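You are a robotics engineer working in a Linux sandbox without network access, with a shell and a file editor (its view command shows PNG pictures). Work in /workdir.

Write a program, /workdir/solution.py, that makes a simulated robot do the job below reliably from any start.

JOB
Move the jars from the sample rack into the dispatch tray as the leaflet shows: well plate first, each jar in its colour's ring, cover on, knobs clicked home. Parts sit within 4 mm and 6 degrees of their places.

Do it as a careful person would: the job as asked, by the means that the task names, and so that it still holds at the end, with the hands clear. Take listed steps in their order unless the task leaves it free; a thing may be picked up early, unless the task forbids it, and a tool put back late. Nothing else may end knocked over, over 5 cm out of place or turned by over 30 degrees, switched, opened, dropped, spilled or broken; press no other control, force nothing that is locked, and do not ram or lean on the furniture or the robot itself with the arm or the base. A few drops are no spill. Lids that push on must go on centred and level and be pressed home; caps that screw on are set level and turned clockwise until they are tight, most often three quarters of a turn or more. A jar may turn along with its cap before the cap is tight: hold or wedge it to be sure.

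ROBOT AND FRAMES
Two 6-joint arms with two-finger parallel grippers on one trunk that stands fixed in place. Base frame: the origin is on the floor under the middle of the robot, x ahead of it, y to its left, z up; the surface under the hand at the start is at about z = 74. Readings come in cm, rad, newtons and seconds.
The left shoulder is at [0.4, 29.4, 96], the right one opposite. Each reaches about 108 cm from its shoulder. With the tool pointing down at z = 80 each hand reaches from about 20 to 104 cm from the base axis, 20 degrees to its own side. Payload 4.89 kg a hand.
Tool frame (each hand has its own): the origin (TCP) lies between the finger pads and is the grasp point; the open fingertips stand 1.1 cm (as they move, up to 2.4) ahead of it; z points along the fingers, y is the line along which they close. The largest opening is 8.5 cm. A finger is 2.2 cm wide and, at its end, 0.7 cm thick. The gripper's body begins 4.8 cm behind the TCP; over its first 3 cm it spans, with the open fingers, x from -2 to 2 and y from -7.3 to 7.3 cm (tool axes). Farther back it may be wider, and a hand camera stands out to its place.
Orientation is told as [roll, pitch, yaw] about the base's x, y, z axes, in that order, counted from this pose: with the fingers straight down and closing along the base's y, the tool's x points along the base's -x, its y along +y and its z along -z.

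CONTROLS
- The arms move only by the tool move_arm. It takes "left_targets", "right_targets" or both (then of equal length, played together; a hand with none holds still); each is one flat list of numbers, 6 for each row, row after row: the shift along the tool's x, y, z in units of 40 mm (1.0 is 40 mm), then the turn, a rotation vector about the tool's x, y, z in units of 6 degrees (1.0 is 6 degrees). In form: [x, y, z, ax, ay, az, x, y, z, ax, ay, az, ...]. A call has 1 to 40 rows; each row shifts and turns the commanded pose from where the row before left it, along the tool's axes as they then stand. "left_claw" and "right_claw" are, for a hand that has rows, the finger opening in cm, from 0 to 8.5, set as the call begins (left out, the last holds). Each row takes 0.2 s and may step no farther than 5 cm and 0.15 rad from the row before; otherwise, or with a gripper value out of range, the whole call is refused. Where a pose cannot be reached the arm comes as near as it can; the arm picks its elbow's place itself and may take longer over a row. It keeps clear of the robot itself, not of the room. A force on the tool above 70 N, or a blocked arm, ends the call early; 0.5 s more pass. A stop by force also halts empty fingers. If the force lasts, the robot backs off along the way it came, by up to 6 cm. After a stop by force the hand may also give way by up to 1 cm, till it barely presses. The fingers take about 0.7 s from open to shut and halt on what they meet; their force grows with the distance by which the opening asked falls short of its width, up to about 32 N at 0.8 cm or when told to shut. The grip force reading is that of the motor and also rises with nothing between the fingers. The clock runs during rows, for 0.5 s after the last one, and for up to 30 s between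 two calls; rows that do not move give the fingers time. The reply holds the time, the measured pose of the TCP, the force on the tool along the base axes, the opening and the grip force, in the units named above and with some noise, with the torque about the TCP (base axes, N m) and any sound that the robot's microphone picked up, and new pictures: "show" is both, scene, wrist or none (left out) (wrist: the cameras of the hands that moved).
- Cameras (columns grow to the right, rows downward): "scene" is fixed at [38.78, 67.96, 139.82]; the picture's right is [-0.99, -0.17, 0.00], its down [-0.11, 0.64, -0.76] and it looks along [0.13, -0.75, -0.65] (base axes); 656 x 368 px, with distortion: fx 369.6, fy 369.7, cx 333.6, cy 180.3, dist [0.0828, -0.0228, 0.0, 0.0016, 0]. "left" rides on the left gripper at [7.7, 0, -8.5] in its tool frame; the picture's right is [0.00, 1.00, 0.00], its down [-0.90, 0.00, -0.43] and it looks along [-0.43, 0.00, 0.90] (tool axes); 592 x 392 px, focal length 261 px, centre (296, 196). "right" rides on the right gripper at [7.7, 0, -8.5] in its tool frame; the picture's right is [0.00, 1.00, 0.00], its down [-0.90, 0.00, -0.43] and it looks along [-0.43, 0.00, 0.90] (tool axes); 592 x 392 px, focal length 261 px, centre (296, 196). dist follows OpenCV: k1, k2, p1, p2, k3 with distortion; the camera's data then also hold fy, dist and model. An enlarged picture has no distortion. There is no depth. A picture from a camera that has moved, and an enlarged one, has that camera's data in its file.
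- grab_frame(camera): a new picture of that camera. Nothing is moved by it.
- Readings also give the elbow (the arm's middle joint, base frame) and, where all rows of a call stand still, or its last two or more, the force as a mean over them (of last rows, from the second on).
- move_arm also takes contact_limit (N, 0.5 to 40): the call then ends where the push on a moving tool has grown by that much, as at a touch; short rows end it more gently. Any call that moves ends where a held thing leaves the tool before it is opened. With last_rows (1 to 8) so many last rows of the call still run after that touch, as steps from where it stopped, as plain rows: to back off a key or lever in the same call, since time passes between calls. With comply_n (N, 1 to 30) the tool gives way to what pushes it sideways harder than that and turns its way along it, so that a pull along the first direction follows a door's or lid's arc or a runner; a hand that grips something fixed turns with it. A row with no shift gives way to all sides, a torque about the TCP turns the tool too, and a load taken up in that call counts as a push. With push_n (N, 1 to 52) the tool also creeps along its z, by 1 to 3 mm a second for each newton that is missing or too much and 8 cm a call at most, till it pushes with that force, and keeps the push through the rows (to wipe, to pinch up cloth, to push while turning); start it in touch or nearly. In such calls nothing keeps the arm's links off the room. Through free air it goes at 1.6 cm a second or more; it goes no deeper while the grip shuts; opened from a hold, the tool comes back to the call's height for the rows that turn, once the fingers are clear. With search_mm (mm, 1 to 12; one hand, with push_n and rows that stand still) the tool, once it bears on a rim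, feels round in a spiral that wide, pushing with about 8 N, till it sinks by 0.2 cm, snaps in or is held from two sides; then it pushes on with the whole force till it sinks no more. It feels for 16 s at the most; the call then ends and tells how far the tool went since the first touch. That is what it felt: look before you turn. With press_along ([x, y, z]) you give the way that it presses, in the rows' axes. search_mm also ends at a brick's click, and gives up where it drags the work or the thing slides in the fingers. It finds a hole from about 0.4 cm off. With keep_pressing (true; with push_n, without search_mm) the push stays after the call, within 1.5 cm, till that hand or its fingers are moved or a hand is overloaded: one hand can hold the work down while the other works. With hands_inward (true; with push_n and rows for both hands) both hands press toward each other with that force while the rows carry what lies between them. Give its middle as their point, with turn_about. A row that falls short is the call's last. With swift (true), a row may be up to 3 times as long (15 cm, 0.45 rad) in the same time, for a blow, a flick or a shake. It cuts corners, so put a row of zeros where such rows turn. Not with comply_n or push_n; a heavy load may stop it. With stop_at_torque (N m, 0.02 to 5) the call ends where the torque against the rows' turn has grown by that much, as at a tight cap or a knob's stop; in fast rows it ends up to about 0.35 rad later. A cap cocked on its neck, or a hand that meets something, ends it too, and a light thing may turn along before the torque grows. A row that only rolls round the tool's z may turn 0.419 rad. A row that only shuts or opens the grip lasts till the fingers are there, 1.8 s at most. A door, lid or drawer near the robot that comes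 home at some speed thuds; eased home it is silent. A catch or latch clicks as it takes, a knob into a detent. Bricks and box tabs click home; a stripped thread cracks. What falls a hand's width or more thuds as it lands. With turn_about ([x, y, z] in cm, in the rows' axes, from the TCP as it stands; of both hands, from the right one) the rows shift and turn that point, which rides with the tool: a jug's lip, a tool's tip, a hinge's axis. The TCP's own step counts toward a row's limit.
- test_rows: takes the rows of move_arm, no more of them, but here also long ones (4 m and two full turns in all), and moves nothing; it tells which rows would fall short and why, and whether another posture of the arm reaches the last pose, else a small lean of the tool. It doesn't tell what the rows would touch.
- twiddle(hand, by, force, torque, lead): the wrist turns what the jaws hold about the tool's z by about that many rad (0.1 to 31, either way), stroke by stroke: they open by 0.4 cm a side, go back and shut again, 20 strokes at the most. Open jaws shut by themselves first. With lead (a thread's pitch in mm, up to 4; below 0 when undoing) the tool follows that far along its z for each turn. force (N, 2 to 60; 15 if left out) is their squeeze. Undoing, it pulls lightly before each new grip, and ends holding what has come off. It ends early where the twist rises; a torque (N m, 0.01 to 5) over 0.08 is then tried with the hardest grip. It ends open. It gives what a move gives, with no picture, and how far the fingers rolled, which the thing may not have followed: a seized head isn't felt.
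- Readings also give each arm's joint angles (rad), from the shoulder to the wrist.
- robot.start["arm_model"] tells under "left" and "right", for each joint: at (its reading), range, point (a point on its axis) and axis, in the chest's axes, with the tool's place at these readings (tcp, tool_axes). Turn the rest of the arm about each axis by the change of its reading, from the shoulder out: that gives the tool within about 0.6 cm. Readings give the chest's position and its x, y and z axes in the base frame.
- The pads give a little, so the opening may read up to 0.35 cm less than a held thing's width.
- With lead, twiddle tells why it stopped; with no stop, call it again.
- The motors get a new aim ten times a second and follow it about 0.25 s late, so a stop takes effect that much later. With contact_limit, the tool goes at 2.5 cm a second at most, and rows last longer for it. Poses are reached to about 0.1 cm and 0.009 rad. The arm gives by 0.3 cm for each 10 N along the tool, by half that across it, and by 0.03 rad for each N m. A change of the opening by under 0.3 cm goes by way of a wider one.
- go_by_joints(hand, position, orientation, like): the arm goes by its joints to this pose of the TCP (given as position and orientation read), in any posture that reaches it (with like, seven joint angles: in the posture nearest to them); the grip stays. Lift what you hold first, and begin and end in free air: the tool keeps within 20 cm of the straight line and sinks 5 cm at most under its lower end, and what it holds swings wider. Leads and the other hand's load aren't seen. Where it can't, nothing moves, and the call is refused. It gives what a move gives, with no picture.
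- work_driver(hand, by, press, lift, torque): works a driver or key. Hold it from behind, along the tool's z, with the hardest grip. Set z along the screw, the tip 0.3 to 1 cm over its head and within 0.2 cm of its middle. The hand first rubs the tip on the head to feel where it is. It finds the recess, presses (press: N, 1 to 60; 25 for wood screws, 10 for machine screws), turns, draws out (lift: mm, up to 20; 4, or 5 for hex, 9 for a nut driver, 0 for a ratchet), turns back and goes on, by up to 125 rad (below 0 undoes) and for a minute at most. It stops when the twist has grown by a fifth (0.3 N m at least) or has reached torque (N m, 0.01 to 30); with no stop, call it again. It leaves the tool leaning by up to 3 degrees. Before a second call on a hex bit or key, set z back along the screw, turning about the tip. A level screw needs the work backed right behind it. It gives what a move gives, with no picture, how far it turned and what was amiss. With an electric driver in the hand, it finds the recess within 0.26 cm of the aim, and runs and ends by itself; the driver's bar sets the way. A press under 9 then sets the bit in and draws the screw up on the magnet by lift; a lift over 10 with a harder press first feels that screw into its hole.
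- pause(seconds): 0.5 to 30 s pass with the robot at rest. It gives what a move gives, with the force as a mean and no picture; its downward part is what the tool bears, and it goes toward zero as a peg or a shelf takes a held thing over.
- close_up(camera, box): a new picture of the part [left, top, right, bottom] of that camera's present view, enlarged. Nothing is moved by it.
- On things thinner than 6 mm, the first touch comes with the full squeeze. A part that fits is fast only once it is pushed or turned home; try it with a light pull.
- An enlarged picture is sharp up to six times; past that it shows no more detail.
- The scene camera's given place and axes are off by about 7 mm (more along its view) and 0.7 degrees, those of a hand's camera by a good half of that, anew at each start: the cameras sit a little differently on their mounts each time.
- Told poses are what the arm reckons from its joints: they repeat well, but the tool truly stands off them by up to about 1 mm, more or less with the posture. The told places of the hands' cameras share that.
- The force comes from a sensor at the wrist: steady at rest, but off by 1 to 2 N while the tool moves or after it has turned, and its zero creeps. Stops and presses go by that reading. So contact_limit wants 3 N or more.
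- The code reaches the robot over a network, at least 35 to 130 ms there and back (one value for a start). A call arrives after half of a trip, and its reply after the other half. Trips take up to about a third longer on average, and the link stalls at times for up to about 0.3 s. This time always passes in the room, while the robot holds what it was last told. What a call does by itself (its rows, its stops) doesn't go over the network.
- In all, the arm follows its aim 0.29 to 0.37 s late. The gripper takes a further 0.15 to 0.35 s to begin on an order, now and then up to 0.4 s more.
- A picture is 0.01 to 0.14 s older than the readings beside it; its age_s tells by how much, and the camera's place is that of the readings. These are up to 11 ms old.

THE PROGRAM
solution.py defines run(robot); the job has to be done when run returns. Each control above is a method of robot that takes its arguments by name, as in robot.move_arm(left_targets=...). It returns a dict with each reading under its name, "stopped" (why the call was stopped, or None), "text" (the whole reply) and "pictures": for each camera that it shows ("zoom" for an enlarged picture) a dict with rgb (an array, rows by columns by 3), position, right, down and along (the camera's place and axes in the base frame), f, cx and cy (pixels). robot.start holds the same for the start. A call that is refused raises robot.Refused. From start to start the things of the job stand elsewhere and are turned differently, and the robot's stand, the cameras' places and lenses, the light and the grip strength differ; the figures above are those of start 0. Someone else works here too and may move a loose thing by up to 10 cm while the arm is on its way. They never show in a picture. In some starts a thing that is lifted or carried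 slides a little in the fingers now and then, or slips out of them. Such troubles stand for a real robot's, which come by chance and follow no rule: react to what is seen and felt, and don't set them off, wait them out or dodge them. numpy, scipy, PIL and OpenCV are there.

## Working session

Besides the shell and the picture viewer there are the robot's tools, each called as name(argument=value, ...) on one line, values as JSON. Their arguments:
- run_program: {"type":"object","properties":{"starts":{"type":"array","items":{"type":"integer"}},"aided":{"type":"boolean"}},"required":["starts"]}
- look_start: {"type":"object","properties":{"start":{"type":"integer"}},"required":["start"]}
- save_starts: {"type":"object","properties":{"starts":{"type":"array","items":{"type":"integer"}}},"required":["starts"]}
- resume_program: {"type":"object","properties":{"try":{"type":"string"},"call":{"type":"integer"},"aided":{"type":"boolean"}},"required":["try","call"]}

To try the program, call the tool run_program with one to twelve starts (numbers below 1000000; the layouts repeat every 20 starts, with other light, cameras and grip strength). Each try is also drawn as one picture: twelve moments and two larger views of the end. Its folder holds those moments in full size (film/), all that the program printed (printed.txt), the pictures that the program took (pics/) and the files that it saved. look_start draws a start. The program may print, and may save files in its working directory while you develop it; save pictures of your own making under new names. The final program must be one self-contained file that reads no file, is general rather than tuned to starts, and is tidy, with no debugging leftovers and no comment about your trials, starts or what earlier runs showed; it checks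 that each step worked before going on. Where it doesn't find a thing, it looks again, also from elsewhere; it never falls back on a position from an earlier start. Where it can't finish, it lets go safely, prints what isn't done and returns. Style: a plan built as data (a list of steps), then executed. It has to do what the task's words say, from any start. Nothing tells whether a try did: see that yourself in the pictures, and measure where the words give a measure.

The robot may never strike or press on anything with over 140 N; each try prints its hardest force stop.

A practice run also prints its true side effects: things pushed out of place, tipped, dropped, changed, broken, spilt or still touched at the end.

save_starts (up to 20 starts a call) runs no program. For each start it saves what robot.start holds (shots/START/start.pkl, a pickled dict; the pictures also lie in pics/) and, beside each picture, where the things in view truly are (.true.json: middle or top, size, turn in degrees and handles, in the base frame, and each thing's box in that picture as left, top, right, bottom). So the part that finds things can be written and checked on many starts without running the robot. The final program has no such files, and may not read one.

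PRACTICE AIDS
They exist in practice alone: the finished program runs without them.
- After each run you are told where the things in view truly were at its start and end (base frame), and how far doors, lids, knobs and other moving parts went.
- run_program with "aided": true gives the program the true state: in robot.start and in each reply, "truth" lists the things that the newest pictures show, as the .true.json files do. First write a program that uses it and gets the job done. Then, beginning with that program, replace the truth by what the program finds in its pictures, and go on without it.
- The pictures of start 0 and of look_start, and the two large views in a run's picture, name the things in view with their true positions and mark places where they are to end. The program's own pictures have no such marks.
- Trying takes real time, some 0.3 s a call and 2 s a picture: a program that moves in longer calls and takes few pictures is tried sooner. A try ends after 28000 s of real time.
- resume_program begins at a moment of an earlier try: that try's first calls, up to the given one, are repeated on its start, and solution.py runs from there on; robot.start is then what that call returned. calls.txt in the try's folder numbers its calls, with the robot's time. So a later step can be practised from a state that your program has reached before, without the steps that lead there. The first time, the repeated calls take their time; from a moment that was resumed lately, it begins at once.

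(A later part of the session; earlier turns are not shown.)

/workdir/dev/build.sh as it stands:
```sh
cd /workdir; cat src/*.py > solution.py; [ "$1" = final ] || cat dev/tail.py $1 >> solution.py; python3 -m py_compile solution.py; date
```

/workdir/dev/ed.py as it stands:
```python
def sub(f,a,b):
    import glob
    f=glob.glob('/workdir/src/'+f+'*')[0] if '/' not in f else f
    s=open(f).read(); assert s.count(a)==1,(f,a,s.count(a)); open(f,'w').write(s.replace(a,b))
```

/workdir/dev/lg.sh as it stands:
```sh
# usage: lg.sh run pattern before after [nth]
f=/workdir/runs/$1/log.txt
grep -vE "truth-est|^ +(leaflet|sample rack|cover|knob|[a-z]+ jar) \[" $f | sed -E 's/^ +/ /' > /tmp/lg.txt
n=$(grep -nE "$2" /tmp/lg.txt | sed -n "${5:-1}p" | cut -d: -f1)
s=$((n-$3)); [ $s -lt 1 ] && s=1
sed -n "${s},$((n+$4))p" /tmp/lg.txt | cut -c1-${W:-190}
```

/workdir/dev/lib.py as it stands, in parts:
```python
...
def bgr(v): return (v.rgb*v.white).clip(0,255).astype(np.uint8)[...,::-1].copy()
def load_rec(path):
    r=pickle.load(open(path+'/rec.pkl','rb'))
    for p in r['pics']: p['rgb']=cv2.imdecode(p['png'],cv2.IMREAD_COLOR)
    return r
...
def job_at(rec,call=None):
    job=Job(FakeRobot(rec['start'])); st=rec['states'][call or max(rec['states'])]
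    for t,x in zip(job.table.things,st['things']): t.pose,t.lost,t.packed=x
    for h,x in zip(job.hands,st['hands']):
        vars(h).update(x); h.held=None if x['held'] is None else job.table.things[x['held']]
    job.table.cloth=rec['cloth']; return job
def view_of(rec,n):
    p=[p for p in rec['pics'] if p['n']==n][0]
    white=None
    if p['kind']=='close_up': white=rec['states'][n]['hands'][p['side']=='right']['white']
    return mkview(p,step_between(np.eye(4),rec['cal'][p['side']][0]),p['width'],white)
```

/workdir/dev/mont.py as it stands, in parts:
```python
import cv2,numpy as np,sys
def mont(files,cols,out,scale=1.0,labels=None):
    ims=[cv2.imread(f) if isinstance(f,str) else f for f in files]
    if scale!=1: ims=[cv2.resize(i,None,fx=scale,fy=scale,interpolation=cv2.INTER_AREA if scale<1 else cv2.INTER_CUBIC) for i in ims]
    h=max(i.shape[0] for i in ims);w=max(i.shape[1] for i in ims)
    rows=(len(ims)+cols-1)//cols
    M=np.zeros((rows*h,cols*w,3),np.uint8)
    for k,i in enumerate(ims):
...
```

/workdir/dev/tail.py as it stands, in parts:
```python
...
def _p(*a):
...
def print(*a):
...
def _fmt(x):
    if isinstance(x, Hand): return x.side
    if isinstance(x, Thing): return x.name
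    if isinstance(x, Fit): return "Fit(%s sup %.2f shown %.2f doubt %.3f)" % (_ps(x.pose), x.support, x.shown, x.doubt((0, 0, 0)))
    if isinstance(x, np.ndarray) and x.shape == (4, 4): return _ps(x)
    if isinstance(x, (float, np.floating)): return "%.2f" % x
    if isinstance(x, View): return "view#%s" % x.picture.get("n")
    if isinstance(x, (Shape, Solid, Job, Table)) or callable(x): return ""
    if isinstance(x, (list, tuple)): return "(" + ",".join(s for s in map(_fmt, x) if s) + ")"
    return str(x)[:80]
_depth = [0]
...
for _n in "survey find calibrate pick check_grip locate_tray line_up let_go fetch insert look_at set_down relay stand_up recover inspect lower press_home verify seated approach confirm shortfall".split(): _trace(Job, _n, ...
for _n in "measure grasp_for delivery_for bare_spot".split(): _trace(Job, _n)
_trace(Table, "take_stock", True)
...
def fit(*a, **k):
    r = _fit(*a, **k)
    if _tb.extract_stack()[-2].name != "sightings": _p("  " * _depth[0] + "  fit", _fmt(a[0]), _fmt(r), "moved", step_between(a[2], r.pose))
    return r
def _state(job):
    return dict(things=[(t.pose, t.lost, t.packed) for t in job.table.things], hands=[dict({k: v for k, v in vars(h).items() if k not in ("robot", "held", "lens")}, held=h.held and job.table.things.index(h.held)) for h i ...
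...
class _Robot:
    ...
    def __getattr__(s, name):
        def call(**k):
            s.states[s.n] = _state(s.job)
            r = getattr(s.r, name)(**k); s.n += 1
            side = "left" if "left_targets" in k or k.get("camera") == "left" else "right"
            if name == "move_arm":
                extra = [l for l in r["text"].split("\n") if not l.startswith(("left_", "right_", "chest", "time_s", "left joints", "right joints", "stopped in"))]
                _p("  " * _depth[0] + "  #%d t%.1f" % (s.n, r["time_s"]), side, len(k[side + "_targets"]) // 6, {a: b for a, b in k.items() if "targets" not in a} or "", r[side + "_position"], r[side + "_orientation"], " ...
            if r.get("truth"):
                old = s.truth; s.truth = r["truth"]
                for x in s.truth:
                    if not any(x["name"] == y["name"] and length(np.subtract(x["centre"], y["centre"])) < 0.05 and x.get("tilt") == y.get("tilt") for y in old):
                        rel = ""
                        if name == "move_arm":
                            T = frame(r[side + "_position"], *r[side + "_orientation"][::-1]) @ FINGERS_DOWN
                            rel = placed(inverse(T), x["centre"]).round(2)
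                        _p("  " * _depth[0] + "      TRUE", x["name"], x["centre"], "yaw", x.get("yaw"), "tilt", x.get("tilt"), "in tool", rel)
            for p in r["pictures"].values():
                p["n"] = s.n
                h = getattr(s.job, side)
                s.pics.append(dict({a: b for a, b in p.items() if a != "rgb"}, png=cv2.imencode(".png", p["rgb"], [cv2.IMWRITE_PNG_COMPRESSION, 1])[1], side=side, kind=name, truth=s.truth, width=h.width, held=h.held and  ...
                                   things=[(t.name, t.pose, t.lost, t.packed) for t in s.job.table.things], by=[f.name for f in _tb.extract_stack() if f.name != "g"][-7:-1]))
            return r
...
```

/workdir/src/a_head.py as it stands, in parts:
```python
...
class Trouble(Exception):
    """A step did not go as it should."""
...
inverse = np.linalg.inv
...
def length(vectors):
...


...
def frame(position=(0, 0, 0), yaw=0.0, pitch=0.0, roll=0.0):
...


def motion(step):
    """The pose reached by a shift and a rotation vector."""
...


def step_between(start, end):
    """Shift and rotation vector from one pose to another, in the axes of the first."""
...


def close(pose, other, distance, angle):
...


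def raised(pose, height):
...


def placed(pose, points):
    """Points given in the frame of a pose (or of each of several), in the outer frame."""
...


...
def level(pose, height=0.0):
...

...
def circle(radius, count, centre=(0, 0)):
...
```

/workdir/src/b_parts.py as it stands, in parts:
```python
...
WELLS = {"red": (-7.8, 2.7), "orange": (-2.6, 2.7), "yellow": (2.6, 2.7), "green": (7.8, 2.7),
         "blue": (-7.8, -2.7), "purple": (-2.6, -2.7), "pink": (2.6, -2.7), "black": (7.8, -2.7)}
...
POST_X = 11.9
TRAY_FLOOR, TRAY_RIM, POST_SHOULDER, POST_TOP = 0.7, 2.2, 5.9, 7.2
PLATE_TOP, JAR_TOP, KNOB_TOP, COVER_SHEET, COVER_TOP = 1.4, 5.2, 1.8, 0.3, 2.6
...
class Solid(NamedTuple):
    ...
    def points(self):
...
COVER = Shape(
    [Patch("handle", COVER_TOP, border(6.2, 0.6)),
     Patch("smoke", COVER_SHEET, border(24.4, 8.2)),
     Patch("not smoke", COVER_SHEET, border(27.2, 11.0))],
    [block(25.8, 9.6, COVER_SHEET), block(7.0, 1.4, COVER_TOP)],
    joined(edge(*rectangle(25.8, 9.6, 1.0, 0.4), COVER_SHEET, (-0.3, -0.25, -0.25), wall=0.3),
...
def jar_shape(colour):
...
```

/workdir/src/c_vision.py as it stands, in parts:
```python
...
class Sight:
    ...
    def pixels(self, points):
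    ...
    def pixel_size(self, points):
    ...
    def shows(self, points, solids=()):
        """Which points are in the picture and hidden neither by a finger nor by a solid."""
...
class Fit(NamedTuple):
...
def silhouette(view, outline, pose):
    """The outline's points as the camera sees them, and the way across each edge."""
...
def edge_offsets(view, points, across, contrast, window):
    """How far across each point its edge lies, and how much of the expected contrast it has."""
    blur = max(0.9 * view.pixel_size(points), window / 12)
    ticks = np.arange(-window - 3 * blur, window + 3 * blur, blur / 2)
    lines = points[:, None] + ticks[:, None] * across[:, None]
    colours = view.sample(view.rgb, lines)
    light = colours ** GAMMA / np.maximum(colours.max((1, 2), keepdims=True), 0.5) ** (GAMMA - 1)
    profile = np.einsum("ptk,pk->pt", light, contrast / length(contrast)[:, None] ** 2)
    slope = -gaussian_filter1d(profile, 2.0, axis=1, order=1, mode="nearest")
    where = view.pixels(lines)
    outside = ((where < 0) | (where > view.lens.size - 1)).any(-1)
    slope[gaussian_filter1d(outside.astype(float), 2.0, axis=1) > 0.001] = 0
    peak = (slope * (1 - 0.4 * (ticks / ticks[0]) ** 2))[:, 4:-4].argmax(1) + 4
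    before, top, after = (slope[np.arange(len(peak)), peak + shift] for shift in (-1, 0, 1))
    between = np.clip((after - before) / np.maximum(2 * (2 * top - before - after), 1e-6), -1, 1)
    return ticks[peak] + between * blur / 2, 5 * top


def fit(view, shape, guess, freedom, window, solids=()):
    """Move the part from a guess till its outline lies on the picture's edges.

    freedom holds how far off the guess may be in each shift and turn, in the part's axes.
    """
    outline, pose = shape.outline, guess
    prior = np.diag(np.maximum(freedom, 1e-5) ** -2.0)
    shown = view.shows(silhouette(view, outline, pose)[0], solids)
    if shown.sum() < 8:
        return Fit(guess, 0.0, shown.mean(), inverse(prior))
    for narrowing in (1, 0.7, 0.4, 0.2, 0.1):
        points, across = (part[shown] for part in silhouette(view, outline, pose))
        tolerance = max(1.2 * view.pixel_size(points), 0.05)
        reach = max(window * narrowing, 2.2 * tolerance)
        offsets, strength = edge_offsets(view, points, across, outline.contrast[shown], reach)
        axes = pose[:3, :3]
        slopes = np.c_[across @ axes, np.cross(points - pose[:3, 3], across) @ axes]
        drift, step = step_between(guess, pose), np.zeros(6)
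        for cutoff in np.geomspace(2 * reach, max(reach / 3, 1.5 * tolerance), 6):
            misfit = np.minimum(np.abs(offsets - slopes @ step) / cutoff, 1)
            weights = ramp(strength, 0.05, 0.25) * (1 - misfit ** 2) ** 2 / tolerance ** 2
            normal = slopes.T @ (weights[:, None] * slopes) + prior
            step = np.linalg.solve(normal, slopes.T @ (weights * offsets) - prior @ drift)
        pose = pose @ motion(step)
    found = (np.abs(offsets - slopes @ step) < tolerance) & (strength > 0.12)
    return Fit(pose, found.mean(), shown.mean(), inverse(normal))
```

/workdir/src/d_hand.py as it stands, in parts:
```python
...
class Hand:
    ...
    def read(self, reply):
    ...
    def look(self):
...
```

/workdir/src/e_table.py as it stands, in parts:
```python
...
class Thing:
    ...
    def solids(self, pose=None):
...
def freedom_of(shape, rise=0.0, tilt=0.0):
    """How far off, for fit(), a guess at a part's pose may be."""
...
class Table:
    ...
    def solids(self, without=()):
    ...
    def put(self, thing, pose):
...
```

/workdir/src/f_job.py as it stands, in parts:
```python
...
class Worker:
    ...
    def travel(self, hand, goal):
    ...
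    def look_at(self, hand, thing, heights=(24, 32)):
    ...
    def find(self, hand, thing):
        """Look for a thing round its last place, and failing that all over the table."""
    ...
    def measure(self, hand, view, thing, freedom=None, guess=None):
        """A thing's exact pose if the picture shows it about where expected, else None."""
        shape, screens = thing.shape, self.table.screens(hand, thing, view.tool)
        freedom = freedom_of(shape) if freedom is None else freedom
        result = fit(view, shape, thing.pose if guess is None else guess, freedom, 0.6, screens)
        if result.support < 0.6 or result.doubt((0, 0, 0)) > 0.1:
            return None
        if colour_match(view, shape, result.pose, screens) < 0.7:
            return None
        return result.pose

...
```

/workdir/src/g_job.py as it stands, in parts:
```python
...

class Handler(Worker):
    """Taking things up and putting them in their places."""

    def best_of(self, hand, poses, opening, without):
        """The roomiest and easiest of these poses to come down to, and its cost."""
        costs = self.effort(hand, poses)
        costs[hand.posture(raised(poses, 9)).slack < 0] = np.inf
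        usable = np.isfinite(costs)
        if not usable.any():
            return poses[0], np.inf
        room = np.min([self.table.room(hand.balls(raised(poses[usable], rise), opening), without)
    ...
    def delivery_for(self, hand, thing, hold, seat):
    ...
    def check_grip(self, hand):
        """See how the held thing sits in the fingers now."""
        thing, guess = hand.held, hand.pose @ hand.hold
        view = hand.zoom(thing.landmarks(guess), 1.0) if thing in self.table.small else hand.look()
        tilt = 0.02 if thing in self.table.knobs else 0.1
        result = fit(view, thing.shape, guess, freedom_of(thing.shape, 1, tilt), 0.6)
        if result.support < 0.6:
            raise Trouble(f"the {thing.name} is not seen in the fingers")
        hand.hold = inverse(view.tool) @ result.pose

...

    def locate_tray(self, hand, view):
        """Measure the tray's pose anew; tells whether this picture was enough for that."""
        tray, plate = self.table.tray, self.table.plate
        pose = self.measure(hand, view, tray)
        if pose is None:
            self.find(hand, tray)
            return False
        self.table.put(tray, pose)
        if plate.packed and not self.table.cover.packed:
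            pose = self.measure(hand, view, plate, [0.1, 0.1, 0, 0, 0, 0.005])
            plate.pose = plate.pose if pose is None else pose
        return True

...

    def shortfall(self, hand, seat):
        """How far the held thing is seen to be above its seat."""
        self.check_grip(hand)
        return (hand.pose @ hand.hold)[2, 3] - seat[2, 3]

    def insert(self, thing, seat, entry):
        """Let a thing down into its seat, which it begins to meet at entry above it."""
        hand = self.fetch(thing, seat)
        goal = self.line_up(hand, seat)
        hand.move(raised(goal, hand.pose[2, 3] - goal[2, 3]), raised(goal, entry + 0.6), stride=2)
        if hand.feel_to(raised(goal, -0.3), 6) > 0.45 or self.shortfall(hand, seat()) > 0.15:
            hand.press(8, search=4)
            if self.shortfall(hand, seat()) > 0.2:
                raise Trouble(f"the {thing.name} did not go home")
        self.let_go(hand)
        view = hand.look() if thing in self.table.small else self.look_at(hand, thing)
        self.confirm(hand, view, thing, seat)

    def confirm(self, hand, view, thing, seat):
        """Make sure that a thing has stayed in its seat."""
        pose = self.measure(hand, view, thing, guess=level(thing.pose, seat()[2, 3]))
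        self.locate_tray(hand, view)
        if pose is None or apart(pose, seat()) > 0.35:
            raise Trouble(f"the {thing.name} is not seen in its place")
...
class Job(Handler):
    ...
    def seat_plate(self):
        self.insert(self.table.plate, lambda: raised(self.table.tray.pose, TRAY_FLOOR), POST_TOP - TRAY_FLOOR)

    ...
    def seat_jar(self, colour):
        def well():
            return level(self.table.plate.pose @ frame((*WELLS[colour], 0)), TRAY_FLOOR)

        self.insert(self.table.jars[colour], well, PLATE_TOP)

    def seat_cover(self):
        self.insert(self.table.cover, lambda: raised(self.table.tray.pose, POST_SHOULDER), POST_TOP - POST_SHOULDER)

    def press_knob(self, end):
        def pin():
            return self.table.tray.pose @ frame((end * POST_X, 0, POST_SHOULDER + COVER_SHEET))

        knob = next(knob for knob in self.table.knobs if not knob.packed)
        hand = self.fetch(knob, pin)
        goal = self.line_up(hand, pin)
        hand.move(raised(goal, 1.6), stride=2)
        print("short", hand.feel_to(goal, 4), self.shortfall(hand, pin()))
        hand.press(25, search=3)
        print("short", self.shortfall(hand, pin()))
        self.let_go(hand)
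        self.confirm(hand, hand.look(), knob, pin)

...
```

View /workdir/view/a.png

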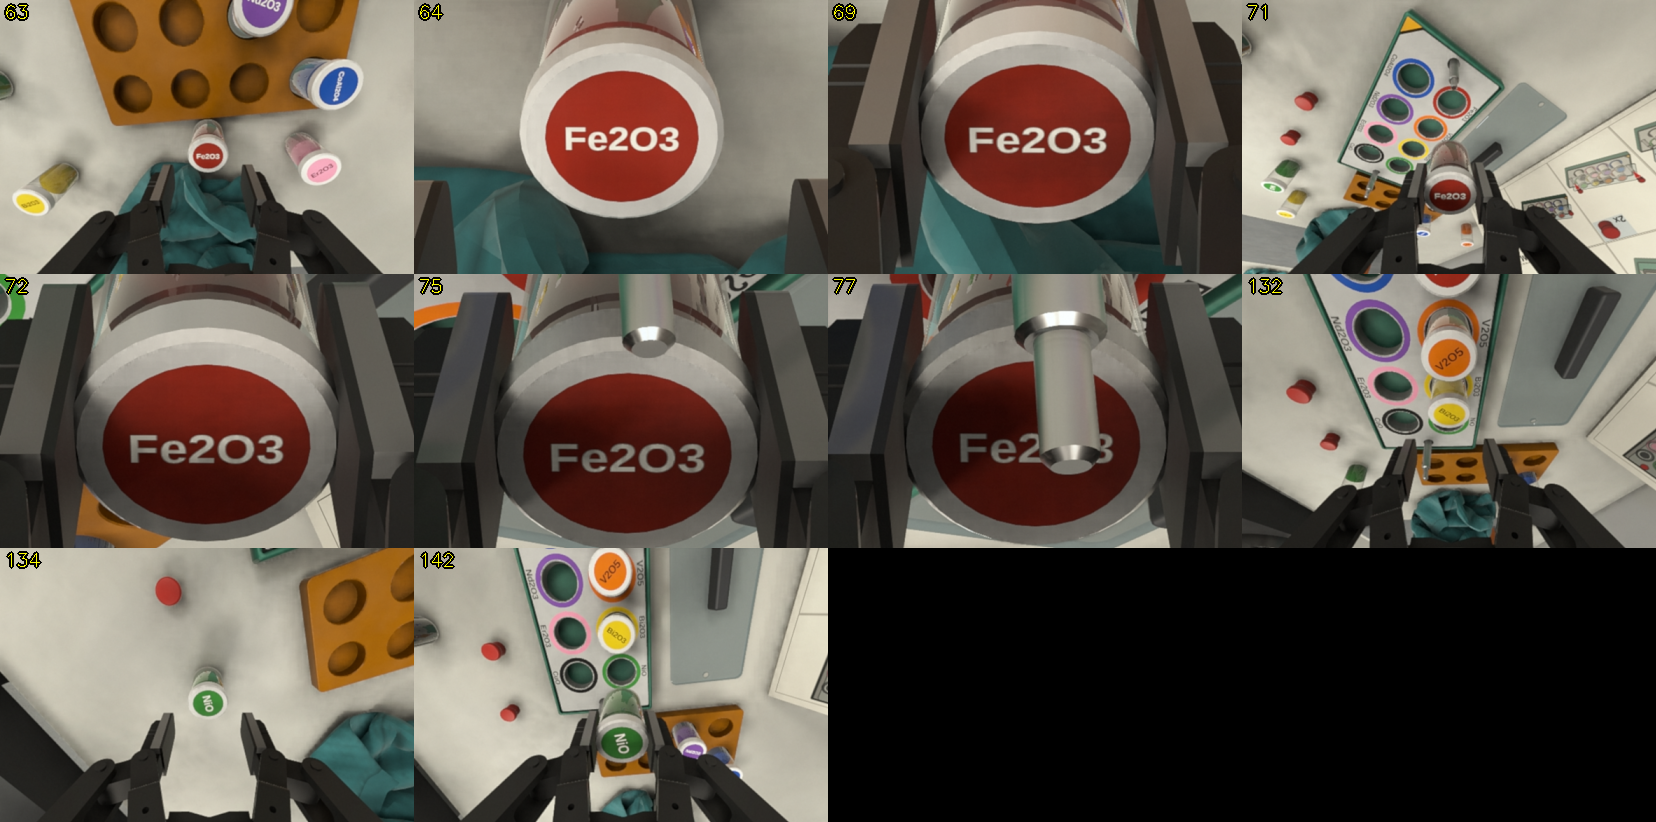

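```bash
cd /workdir && python3 - <<'EOF'
import sys; sys.path.insert(0,'dev')
from ed import sub
sub('c_','window / 12)','window / 6)')
sub('c_','''    return Fit(pose, found.mean(), shown.mean(), inverse(normal))
''','''    return Fit(pose, found.mean(), shown.mean(), inverse(normal))


def best_fit(view, shape, guess, freedom, solids=()):
    """Like fit(), for a guess that may be close or some way off."""
    return max((fit(view, shape, guess, freedom, window, solids) for window in (0.2, 0.5, 1.0)),
               key=lambda result: round(result.support, 1))
''')
sub('f_','''result = fit(view, shape, thing.pose if guess is None else guess, freedom, 0.6, screens)
        if result.support < 0.6 or''','''result = best_fit(view, shape, thing.pose if guess is None else guess, freedom, screens)
        if result.support < 0.7 or''')
sub('g_','''        result = fit(view, thing.shape, guess, freedom_of(thing.shape, 1, tilt), 0.6)
        if result.support < 0.6:''','''        posts = self.table.tray.solids()[1:]
        result = best_fit(view, thing.shape, guess, freedom_of(thing.shape, 1, tilt), posts)
        if result.support < 0.75:''')
s=open('src/g_job.py').read()
a=s.index('    def locate_tray'); b=s.index('    def shortfall')
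s=s[:a]+'''    def locate_tray(self, hand):
        """Measure the tray's pose, and that of the plate in it, from where they show well."""
        tray, plate = self.table.tray, self.table.plate
        for _ in range(3):
            if tray.lost:
                self.find(hand, tray)
            view = self.look_at(hand, tray)
            pose = self.measure(hand, view, tray)
            if pose is not None:
                self.table.put(tray, pose)
                pose = self.measure(hand, view, plate) if plate.packed else None
                plate.pose = plate.pose if pose is None else pose
                return view
            tray.lost = True
        raise Trouble("the dispatch tray could not be measured")

    def tray_in_place(self, hand, view, part):
        """Tell whether the tray, or the plate in it, is still where it was, and refine its pose."""
        screens = self.table.screens(hand, part, view.tool)
        result = fit(view, part.shape, part.pose, [0.05, 0.05, 0, 0, 0, 0.004], 0.3, screens)
        if result.support > 0.7:
            part.pose = result.pose
        return result.support > 0.7

    def line_up(self, hand, seat):
        """Bring the held thing over its seat; gives the tool's pose with it seated."""
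        def goal():
            pose, cost = self.delivery_for(hand, thing, hand.hold, seat.pose)
            if cost == np.inf:
                raise Trouble(f"the {hand.side} hand cannot bring the {thing.name} to its place")
            return pose

        thing, rise = hand.held, POST_TOP + 2 - seat.pose[2, 3]
        aside = frame((-5 * (thing is self.table.plate), 0, 0))  # to see past the plate
        for _ in range(4):
            planned = goal()
            self.travel(hand, raised(planned, rise) @ aside)
            if not self.tray_in_place(hand, hand.look(), seat.base):
                self.locate_tray(hand)
                continue
            self.check_grip(hand)
            if close(planned, goal(), 1.5, 0.3):
                return goal()
        raise Trouble(f"the {thing.name} could not be lined up")

'''+s[b:]
s=s.replace('seat()','seat.pose')
open('src/g_job.py','w').write(s)
sub('g_','''

class Handler''','''

class Seat(NamedTuple):
    """Where a thing is to end: at an offset from the tray, or from the plate in it."""
    base: Thing
    offset: tuple
    entry: float  # the height over it at which the thing begins to go in

    @property
    def pose(self):
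        return self.base.pose @ frame(self.offset)


class Handler''')
sub('g_','''    def insert(self, thing, seat, entry):
        """Let a thing down into its seat, which it begins to meet at entry above it."""''','''    def insert(self, thing, seat):
        """Take a thing and let it down into its seat."""''')
sub('g_','raised(goal, entry + 0.6)','raised(goal, seat.entry + 0.6)')
sub('g_','''        view = hand.look() if thing in self.table.small else self.look_at(hand, thing)
        self.confirm(hand, view, thing, seat)

    def confirm(self, hand, view, thing, seat):
        """Make sure that a thing has stayed in its seat."""
        pose = self.measure(hand, view, thing, guess=level(thing.pose, seat.pose[2, 3]))
        self.locate_tray(hand, view)
''','''        self.confirm(hand, thing, seat)

    def confirm(self, hand, thing, seat):
        """Make sure that a thing has stayed in its seat."""
        view = hand.look() if thing in self.table.small else self.locate_tray(hand)
        pose = self.measure(hand, view, thing, guess=level(thing.pose, seat.pose[2, 3]))
        if not self.tray_in_place(hand, view, seat.base):
            self.locate_tray(hand)
''')
sub('g_','''        self.insert(self.table.plate, lambda: raised(self.table.tray.pose, TRAY_FLOOR), POST_TOP - TRAY_FLOOR)''',
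'''        self.locate_tray(self.left)
        self.insert(self.table.plate, Seat(self.table.tray, (0, 0, TRAY_FLOOR), POST_TOP - TRAY_FLOOR))''')
sub('g_','''        def well():
            return level(self.table.plate.pose @ frame((*WELLS[colour], 0)), TRAY_FLOOR)

        self.insert(self.table.jars[colour], well, PLATE_TOP)''','''        self.insert(self.table.jars[colour], Seat(self.table.plate, (*WELLS[colour], 0), PLATE_TOP))''')
sub('g_','''        self.insert(self.table.cover, lambda: raised(self.table.tray.pose, POST_SHOULDER), POST_TOP - POST_SHOULDER)''',
'''        self.locate_tray(self.left)
        self.insert(self.table.cover, Seat(self.table.tray, (0, 0, POST_SHOULDER), POST_TOP - POST_SHOULDER))''')
sub('g_','''        def pin():
            return self.table.tray.pose @ frame((end * POST_X, 0, POST_SHOULDER + COVER_SHEET))

''','''        pin = Seat(self.table.tray, (end * POST_X, 0, POST_SHOULDER + COVER_SHEET), 1.0)
''')
s=open('src/g_job.py').read().replace('pin()','pin.pose').replace('self.confirm(hand, hand.look(), knob, pin)','self.confirm(hand, knob, pin)'); open('src/g_job.py','w').write(s)
sub('/workdir/dev/tail.py','(Shape, Solid, Job, Table)','(Shape, Solid, Job, Table, Seat)')
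sub('/workdir/dev/tail.py','''name != "sightings": _p''','''name not in ("sightings", "<genexpr>"): _p''')
sub('/workdir/dev/tail.py','''def _state(job):''','''_best = best_fit
def best_fit(*a, **k):
    r = _best(*a, **k)
    _p("  " * _depth[0] + "  bestfit", _fmt(a[0]), _fmt(r), "moved", step_between(a[2], r.pose))
    return r
def _state(job):''')
sub('/workdir/dev/tail.py','"measure grasp_for delivery_for bare_spot"','"grasp_for bare_spot"')
sub('/workdir/dev/tail.py','if "targets" not in a}','if "targets" not in a and "along" not in a}')
EOF
bash dev/build.sh; cat > dev/d6.py <<'EOF'
from lib import *
r=load_rec('runs/011_start6')
v=view_of(r,69); j=job_at(r,68); h=j.right
g=h.pose@h.hold; sh=jar_shape('red')
f0=best_fit(v,sh,g,freedom_of(sh,1,0.1)); print(f0.support,step_between(g,f0.pose))
rng=np.random.default_rng(0)
for amp in (0.3,0.6,1.0):
    ok=0;bad=0
    for i in range(30):
        gg=f0.pose@frame((0,0,4.6))@motion(rng.uniform(-1,1,6)*amp*[1,1,1,.25,.25,0])@frame((0,0,-4.6))
        f=best_fit(v,sh,gg,freedom_of(sh,1,0.1)); good=length(f.pose[:3,3]-f0.pose[:3,3])<0.25
        ok+=good; bad+=(not good) and f.support>0.75
    print(amp,ok,bad)
EOF
python3 dev/d6.py
```

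```text
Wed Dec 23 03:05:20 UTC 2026
1.0 [ 0.008 -0.002 -0.017  0.001  0.    -0.   ]
0.3 30 0
0.6 29 0
1.0 20 3
```

run_program(starts=[8,10], aided=true)

```text
start 8: the program ran to its end; ended at 482 s after 237 calls; force stops 0; side effects: none; picture: runs/012_start8/film.png
truly, at the start (base frame, cm): dispatch tray middle [52.4, 19.5, 77.6], turned -91.0 degrees; well plate middle [57.3, 41.0, 74.7], turned -2.0 degrees; red powder jar middle [35.3, -9.2, 76.6], turned 20.0 degrees; orange powder jar middle [40.1, 6.6, 76.6], turned 76.0 degrees; yellow powder jar middle [67.0, -2.3, 77.0], turned 15.0 degrees; green powder jar middle [48.1, -15.2, 76.6], turned -60.0 degrees; blue powder jar middle [68.4, -7.6, 77.0], turned -77.0 degrees; purple powder jar middle [61.7, -3.6, 77.0], turned -8.0 degrees; pink powder jar middle [78.6, -8.9, 76.6], turned 103.0 degrees; black powder jar middle [51.0, -6.4, 77.0], turned -54.0 degrees; jar cover middle [68.2, 19.7, 75.3], turned -91.0 degrees; press knob middle [30.3, 3.6, 74.9], turned 131.0 degrees; press knob middle [38.4, 20.7, 74.9], turned 95.0 degrees; sample rack middle [59.7, -7.0, 74.8], turned 14.0 degrees; teal t-shirt middle [56.9, -28.6, 78.6], its own corners (two of the hem, then the upper outer ends) [[66.7, -32.9, 74.2], [63.5, -31.0, 74.1], [66.5, -24.6, 77.1], [66.5, -26.1, 74.4]], the middle of its top edge [51.0, -26.5, 81.9], 12% lying open; leaflet middle [86.3, 21.0, 87.3], turned -85.0 degrees
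truly, at the end (base frame, cm): dispatch tray middle [52.5, 19.3, 77.6], turned -90.0 degrees; well plate middle [52.5, 19.4, 75.4], turned -90.0 degrees; red powder jar middle [55.3, 27.1, 77.3], turned 110.0 degrees; orange powder jar middle [55.3, 21.9, 77.3], turned 59.0 degrees; yellow powder jar middle [55.2, 16.7, 77.3], turned 41.0 degrees; green powder jar middle [55.3, 11.7, 77.3], turned -79.0 degrees; blue powder jar middle [49.8, 27.2, 77.3], turned 3.0 degrees; purple powder jar middle [49.8, 22.0, 77.3], turned -55.0 degrees; pink powder jar middle [49.8, 16.8, 77.3], turned 133.0 degrees; black powder jar middle [49.6, 11.6, 77.3], turned -34.0 degrees; jar cover middle [68.4, 19.3, 75.3], turned -91.0 degrees; teal t-shirt middle [56.9, -28.6, 78.6], its own corners (two of the hem, then the upper outer ends) [[66.7, -32.9, 74.2], [63.5, -31.0, 74.1], [66.5, -24.6, 77.1], [66.5, -26.1, 74.4]], the middle of its top edge [51.0, -26.5, 81.9], 12% lying open
calibration 0.014447917548457648
calibration 0.020147039197647324
While trying to put the cover on: the cover is not seen in the fingers.
While trying to put the cover on: the cover is not seen in the fingers.
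Not done: put the cover on; click the first knob home; click the second knob home.
cpu 80 s, 93 pictures

start 10: the program ran to its end; ended at 476 s after 243 calls; force stops 0; side effects: none; picture: runs/012_start10/film.png
truly, at the start (base frame, cm): dispatch tray middle [55.0, 17.6, 77.6], turned -86.0 degrees; well plate middle [61.4, 41.7, 74.7], turned 3.0 degrees; red powder jar middle [32.2, 15.6, 76.6], turned -154.0 degrees; orange powder jar middle [68.4, -9.6, 77.0], turned -113.0 degrees; yellow powder jar middle [73.8, -3.9, 77.0], turned 2.0 degrees; green powder jar middle [34.0, 7.1, 76.6], turned 153.0 degrees; blue powder jar middle [73.9, -9.4, 77.0], turned -90.0 degrees; purple powder jar middle [84.4, -12.6, 76.6], turned 19.0 degrees; pink powder jar middle [62.9, -9.7, 77.0], turned -136.0 degrees; black powder jar middle [57.3, -4.3, 77.0], turned -67.0 degrees; jar cover middle [71.0, 14.7, 75.3], turned -91.0 degrees; press knob middle [49.7, -6.7, 74.9], turned -103.0 degrees; press knob middle [41.4, 20.5, 74.9], turned 47.0 degrees; teal t-shirt middle [61.9, -28.6, 78.6], its own corners (two of the hem, then the upper outer ends) [[71.7, -32.9, 74.2], [68.5, -31.0, 74.1], [71.5, -24.6, 77.1], [71.5, -26.1, 74.4]], the middle of its top edge [56.0, -26.5, 81.9], 12% lying open; sample rack middle [65.6, -6.9, 74.8], turned 1.0 degrees; leaflet middle [89.5, 14.2, 87.3], turned -90.0 degrees
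truly, at the end (base frame, cm): dispatch tray middle [54.9, 17.6, 77.6], turned -86.0 degrees; well plate middle [55.0, 17.7, 75.4], turned -86.0 degrees; red powder jar middle [57.0, 25.6, 77.3], turned -94.0 degrees; orange powder jar middle [57.4, 20.4, 77.3], turned -30.0 degrees; yellow powder jar middle [57.8, 15.2, 77.3], turned 12.0 degrees; green powder jar middle [58.2, 10.1, 77.3], turned 138.0 degrees; blue powder jar middle [51.6, 25.2, 77.3], turned -124.0 degrees; purple powder jar middle [52.1, 20.0, 77.3], turned 99.0 degrees; pink powder jar middle [52.6, 15.0, 77.3], turned 60.0 degrees; black powder jar middle [52.9, 9.8, 77.3], turned -62.0 degrees; jar cover middle [70.9, 15.6, 75.3], turned -91.0 degrees; press knob middle [49.7, -6.7, 74.9], turned -103.0 degrees; press knob middle [41.4, 20.5, 74.9], turned 47.0 degrees
calibration 0.028427913761292747
calibration 0.013482097879715826
While trying to put the cover on: the cover is not seen in the fingers.
While trying to put the cover on: the cover is not seen in the fingers.
Not done: put the cover on; click the first knob home; click the second knob home.
cpu 78 s, 97 pictures
```

```bash
cd /workdir && bash dev/lg.sh 012_start8 "== put the cover" 0 42; grep -hE "< shortfall|push_n" runs/012_start8/log.txt runs/012_start10/log.txt | sed -E 's/ +/ /g; s/ < shortfall -> //; s/.*first touch/ SEARCH/' | tr '\n' ' '; python3 - <<'EOF'
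import sys; sys.path.insert(0,'dev')
from lib import *
ps=[]
for n in ('8','10'):
    r=load_rec('runs/012_start'+n); ps+=r['pics'][-6:-3]
mont([p['rgb'][...,::-1].copy() for p in ps],3,'view/a.png',1,[str(p['n']) for p in ps])
EOF
```

```text
== put the cover on
> locate_tray (left)
 > look_at (left,dispatch tray)
 #203 t418.6 right 27  [36.06, -56.02, 108.05] [-0.002, 0.0, -0.002] F [-2.8, 1.6, 0.3] w 5.05 0.0  
 #204 t423.0 left 18  [54.19, 19.57, 91.56] [-0.002, 0.005, -0.002] F [-0.3, -2.5, -1.6] w 6.53 0.1  
 TRUE sample rack [59.7, -7.0, 74.8] yaw 14.0 tilt 0 in tool [ -5.65 -26.53  16.79]
 TRUE leaflet [86.3, 21.0, 87.3] yaw -85.0 tilt 0 in tool [-32.13   1.5    4.1 ]
 < look_at  -> view#205
 bestfit view#205 Fit([52.55 19.12 0.00 | r0.0 p-0.0 y-90.4] sup 0.97 shown 0.94 doubt 0.022) moved [ 0.196  0.158  0.     0.    -0.    -0.002]
 bestfit view#205 Fit([52.50 19.25 0.70 | r-0.0 p-0.0 y-90.4] sup 0.91 shown 0.64 doubt 0.016) moved [-0.064 -0.039 -0.     0.    -0.     0.002]
< locate_tray  -> view#205
> insert (cover)
 > fetch (cover)
 < grasp_for (left,cover) -> ([68.05 19.50 2.35 | r0.0 p0.0 y-0.8],0.05)
 < grasp_for (right,cover) -> ([68.05 19.50 2.35 | r0.0 p0.0 y-0.8],0.21)
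 > pick (left,cover)
 #206 t424.8 left 2 {'left_claw': 8.5} [54.18, 19.58, 91.56] [-0.002, 0.005, -0.002] F [-0.2, -2.4, -1.5] w 8.53 0.1  
 > approach (left,cover)
 < grasp_for (left,cover) -> ([68.05 19.50 2.35 | r0.0 p0.0 y-0.8],0.05)
 #207 t427.4 left 9  [68.07, 19.54, 83.44] [-0.002, 0.007, -0.011] F [-0.2, -3.6, -1.7] w 8.53 0.0  
 bestfit view#208 Fit([68.22 19.53 -0.00 | r-0.0 p0.0 y89.3] sup 0.81 shown 0.97 doubt 0.017) moved [ 0.031 -0.166 -0.    -0.     0.     0.001]
 < grasp_for (left,cover) -> ([68.22 19.53 2.35 | r-0.0 p-0.0 y-0.7],0.04)
 #209 t429.6 left 6  [68.2, 19.49, 79.18] [0.0, 0.007, -0.011] F [0.3, -2.9, -1.9] w 8.53 0.1  
 < approach  -> [68.22 19.53 2.35 | r-0.0 p-0.0 y-0.7]
 #210 t431.9 left 8 {'contact_limit': 5} [68.24, 19.51, 76.34] [-0.003, -0.003, -0.01] F [0.1, 0.0, 0.4] w 8.53 0.0  
 #211 t433.5 left 2 {'left_claw': 5.8} [68.23, 19.51, 76.37] [-0.003, -0.003, -0.009] F [-0.4, 0.4, 0.9] w 6.99 44.0  
 TRUE jar cover [68.2, 19.5, 75.3] yaw -91.0 tilt 0 in tool [ 0.03 -0.01  1.07]
 #212 t435.2 left 5  [68.18, 19.49, 78.8] [-0.003, -0.003, -0.01] F [-0.3, 0.1, -1.9] w 6.99 43.4  
 TRUE jar cover [68.1, 19.5, 77.7] yaw -91.0 tilt 0 in tool [0.08 0.01 1.1 ]
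 > check_grip (left)
 TRUE jar cover [68.2, 19.5, 77.7] yaw -91.0 tilt 0 in tool 
 bestfit view#213 Fit([68.22 19.38 2.40 | r-0.2 p0.3 y89.2] sup 0.77 shown 0.84 doubt 0.089) moved [-0.099 -0.05  -0.032 -0.003  0.005 -0.   ]
 hold [0.055 0.063 2.357] [-0.     0.001 -1.   ] width 6.99
 < fetch  -> left
 > line_up (left)
 #214 t439.0 left 13  [52.59, 19.04, 85.57] [-0.002, 0.0, -0.002] F [0.1, 0.1, -1.2] w 6.99 44.3  
 TRUE jar cover [52.5, 19.0, 84.5] yaw -90.0 tilt 0 in tool [ 0.09 -0.04  1.07]
 fit view#215 Fit([52.61 19.13 -0.00 | r-0.0 p0.0 y-90.4] sup 0.88 shown 0.74 doubt 0.021) moved [-0.007  0.065 -0.    -0.     0.     0.   ]
 > check_grip (left)
 TRUE jar cover [52.6, 19.1, 84.5] yaw -90.0 tilt 0 in tool 
 bestfit view#216 Fit([52.62 18.92 9.15 | r-0.2 p0.1 y89.7] sup 0.62 shown 0.84 doubt 0.084) moved [-0.179 -0.086 -0.063 -0.003 -0.002  0.002]
 ! check_grip the cover is not seen in the fingers
 ! line_up the cover is not seen in the fingers
 SEARCH: [0.0, 0.07, -0.07]'] 0.05 -0.08 -0.09 -0.07  SEARCH: [0.08, 0.04, -0.01]'] -0.08 -0.08 -0.07 -0.06 -0.09 0.03 -0.09 -0.08 -0.08 -0.08 -0.09 -0.09  SEARCH: [0.36, -0.17, -1.15]'] 0.03 -0.11 
```

View /workdir/view/a.png

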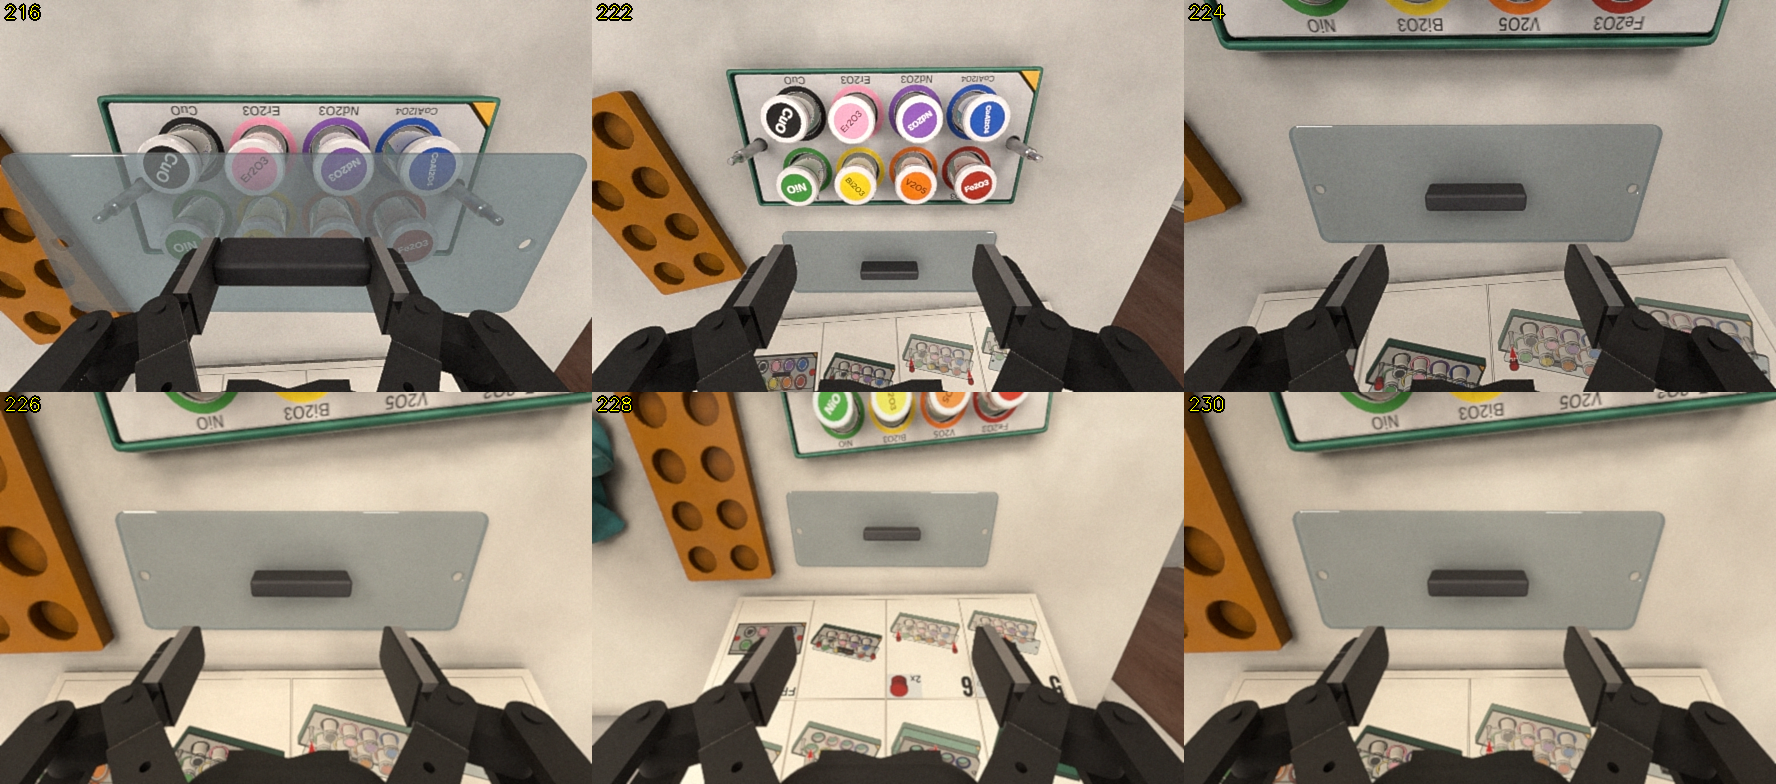

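```bash
cd /workdir && cat >> dev/lib.py <<'EOF'
def show_fit(v,shape,pose,scale=2,win=0.3):
    img=cv2.resize(bgr(v),None,fx=scale,fy=scale,interpolation=cv2.INTER_CUBIC)
    pts,ac=silhouette(v,shape.outline,pose); sh=v.shows(pts)
    tol=max(1.2*v.pixel_size(pts),0.05)
    off,st=edge_offsets(v,pts,ac,shape.outline.contrast,max(win,2.2*tol))
    for (x,y),o,s,k in zip((v.pixels(pts)+0.5)*scale-0.5,off,st,sh):
        if k: cv2.circle(img,(int(round(x)),int(round(y))),1,(0,255,0) if abs(o)<tol and s>0.12 else (0,0,255) if s>0.12 else (255,0,0),-1)
    return img,off,st,sh
EOF
cat > dev/d7.py <<'EOF'
from lib import *
imgs=[]
for run,ns in (('012_start8',(208,213,216)),('012_start10',(226,))):
    r=load_rec('runs/'+run)
    for n in ns:
        v=view_of(r,n); j=job_at(r,n-1); h=j.left
        g=h.pose@h.hold if h.held else j.table.cover.pose
        f=best_fit(v,COVER,g,freedom_of(COVER,0.02,0.002))
        img,off,st,sh=show_fit(v,COVER,f.pose); imgs.append(img[200:680])
        o=COVER.outline
        print(n,f.support,f.pose[:3,3],'eye',placed(inverse(f.pose),v.eye))
        for hi in (0,1):
            print('   ',[(d,round(np.median(off[m]),3),round(np.median(st[m]),2),m.sum()) for d in ((1,0),(-1,0),(0,1),(0,-1)) for m in [sh&((o.points[:,2]>1)==hi)&(o.outward[:,:2]@d>.5)] if m.any()])
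mont(imgs,2,'view/a.png',0.8)
EOF
python3 dev/d7.py | sed 's/np.float[0-9]*//g; s/np.int64//g'
```

```text
208 0.8087649402390438 [68.222 19.529 -0.004] eye [ 0.071  8.092 18.342]
    [((1, 0), (-0.008), (1.77), (20)), ((-1, 0), (-0.004), (1.65), (20)), ((0, 1), (0.007), (1.55), (61)), ((0, -1), (0.012), (1.64), (53))]
    [((1, 0), (-0.027), (1.11), (5)), ((-1, 0), (-0.038), (1.19), (5)), ((0, 1), (-0.106), (0.99), (43)), ((0, -1), (-0.031), (1.01), (43))]
213 0.7741935483870968 [68.212 19.32   2.41 ] eye [ 0.244  8.081 11.194]
    [((1, 0), (0.012), (1.89), (20)), ((-1, 0), (0.013), (1.74), (20)), ((0, 1), (-0.013), (1.57), (61)), ((0, -1), (0.009), (1.36), (25))]
    [((1, 0), (0.006), (0.1), (2)), ((-1, 0), (-0.047), (0.06), (1)), ((0, 1), (-0.133), (1.04), (43)), ((0, -1), (-0.046), (1.46), (43))]
216 0.6543778801843319 [52.597 18.92   9.181] eye [ 0.153  8.019 11.232]
    [((1, 0), (0.005), (1.93), (20)), ((-1, 0), (0.011), (0.25), (20)), ((0, 1), (-0.023), (1.68), (61)), ((0, -1), (0.002), (1.74), (25))]
    [((1, 0), (-0.055), (0.08), (1)), ((-1, 0), (0.105), (0.05), (3)), ((0, 1), (-0.147), (0.98), (43)), ((0, -1), (-0.031), (1.55), (43))]
226 0.3821138211382114 [70.603 14.209  1.307] eye [ 0.534  7.463 17.231]
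    [((1, 0), (0.002), (1.44), (20)), ((-1, 0), (-0.393), (-0.13), (20)), ((0, 1), (-0.008), (1.29), (61)), ((0, -1), (-0.396), (0.35), (50))]
    [((1, 0), (0.22), (0.05), (5)), ((-1, 0), (0.042), (0.08), (5)), ((0, 1), (0.174), (0.89), (43)), ((0, -1), (-0.396), (0.43), (43))]
```

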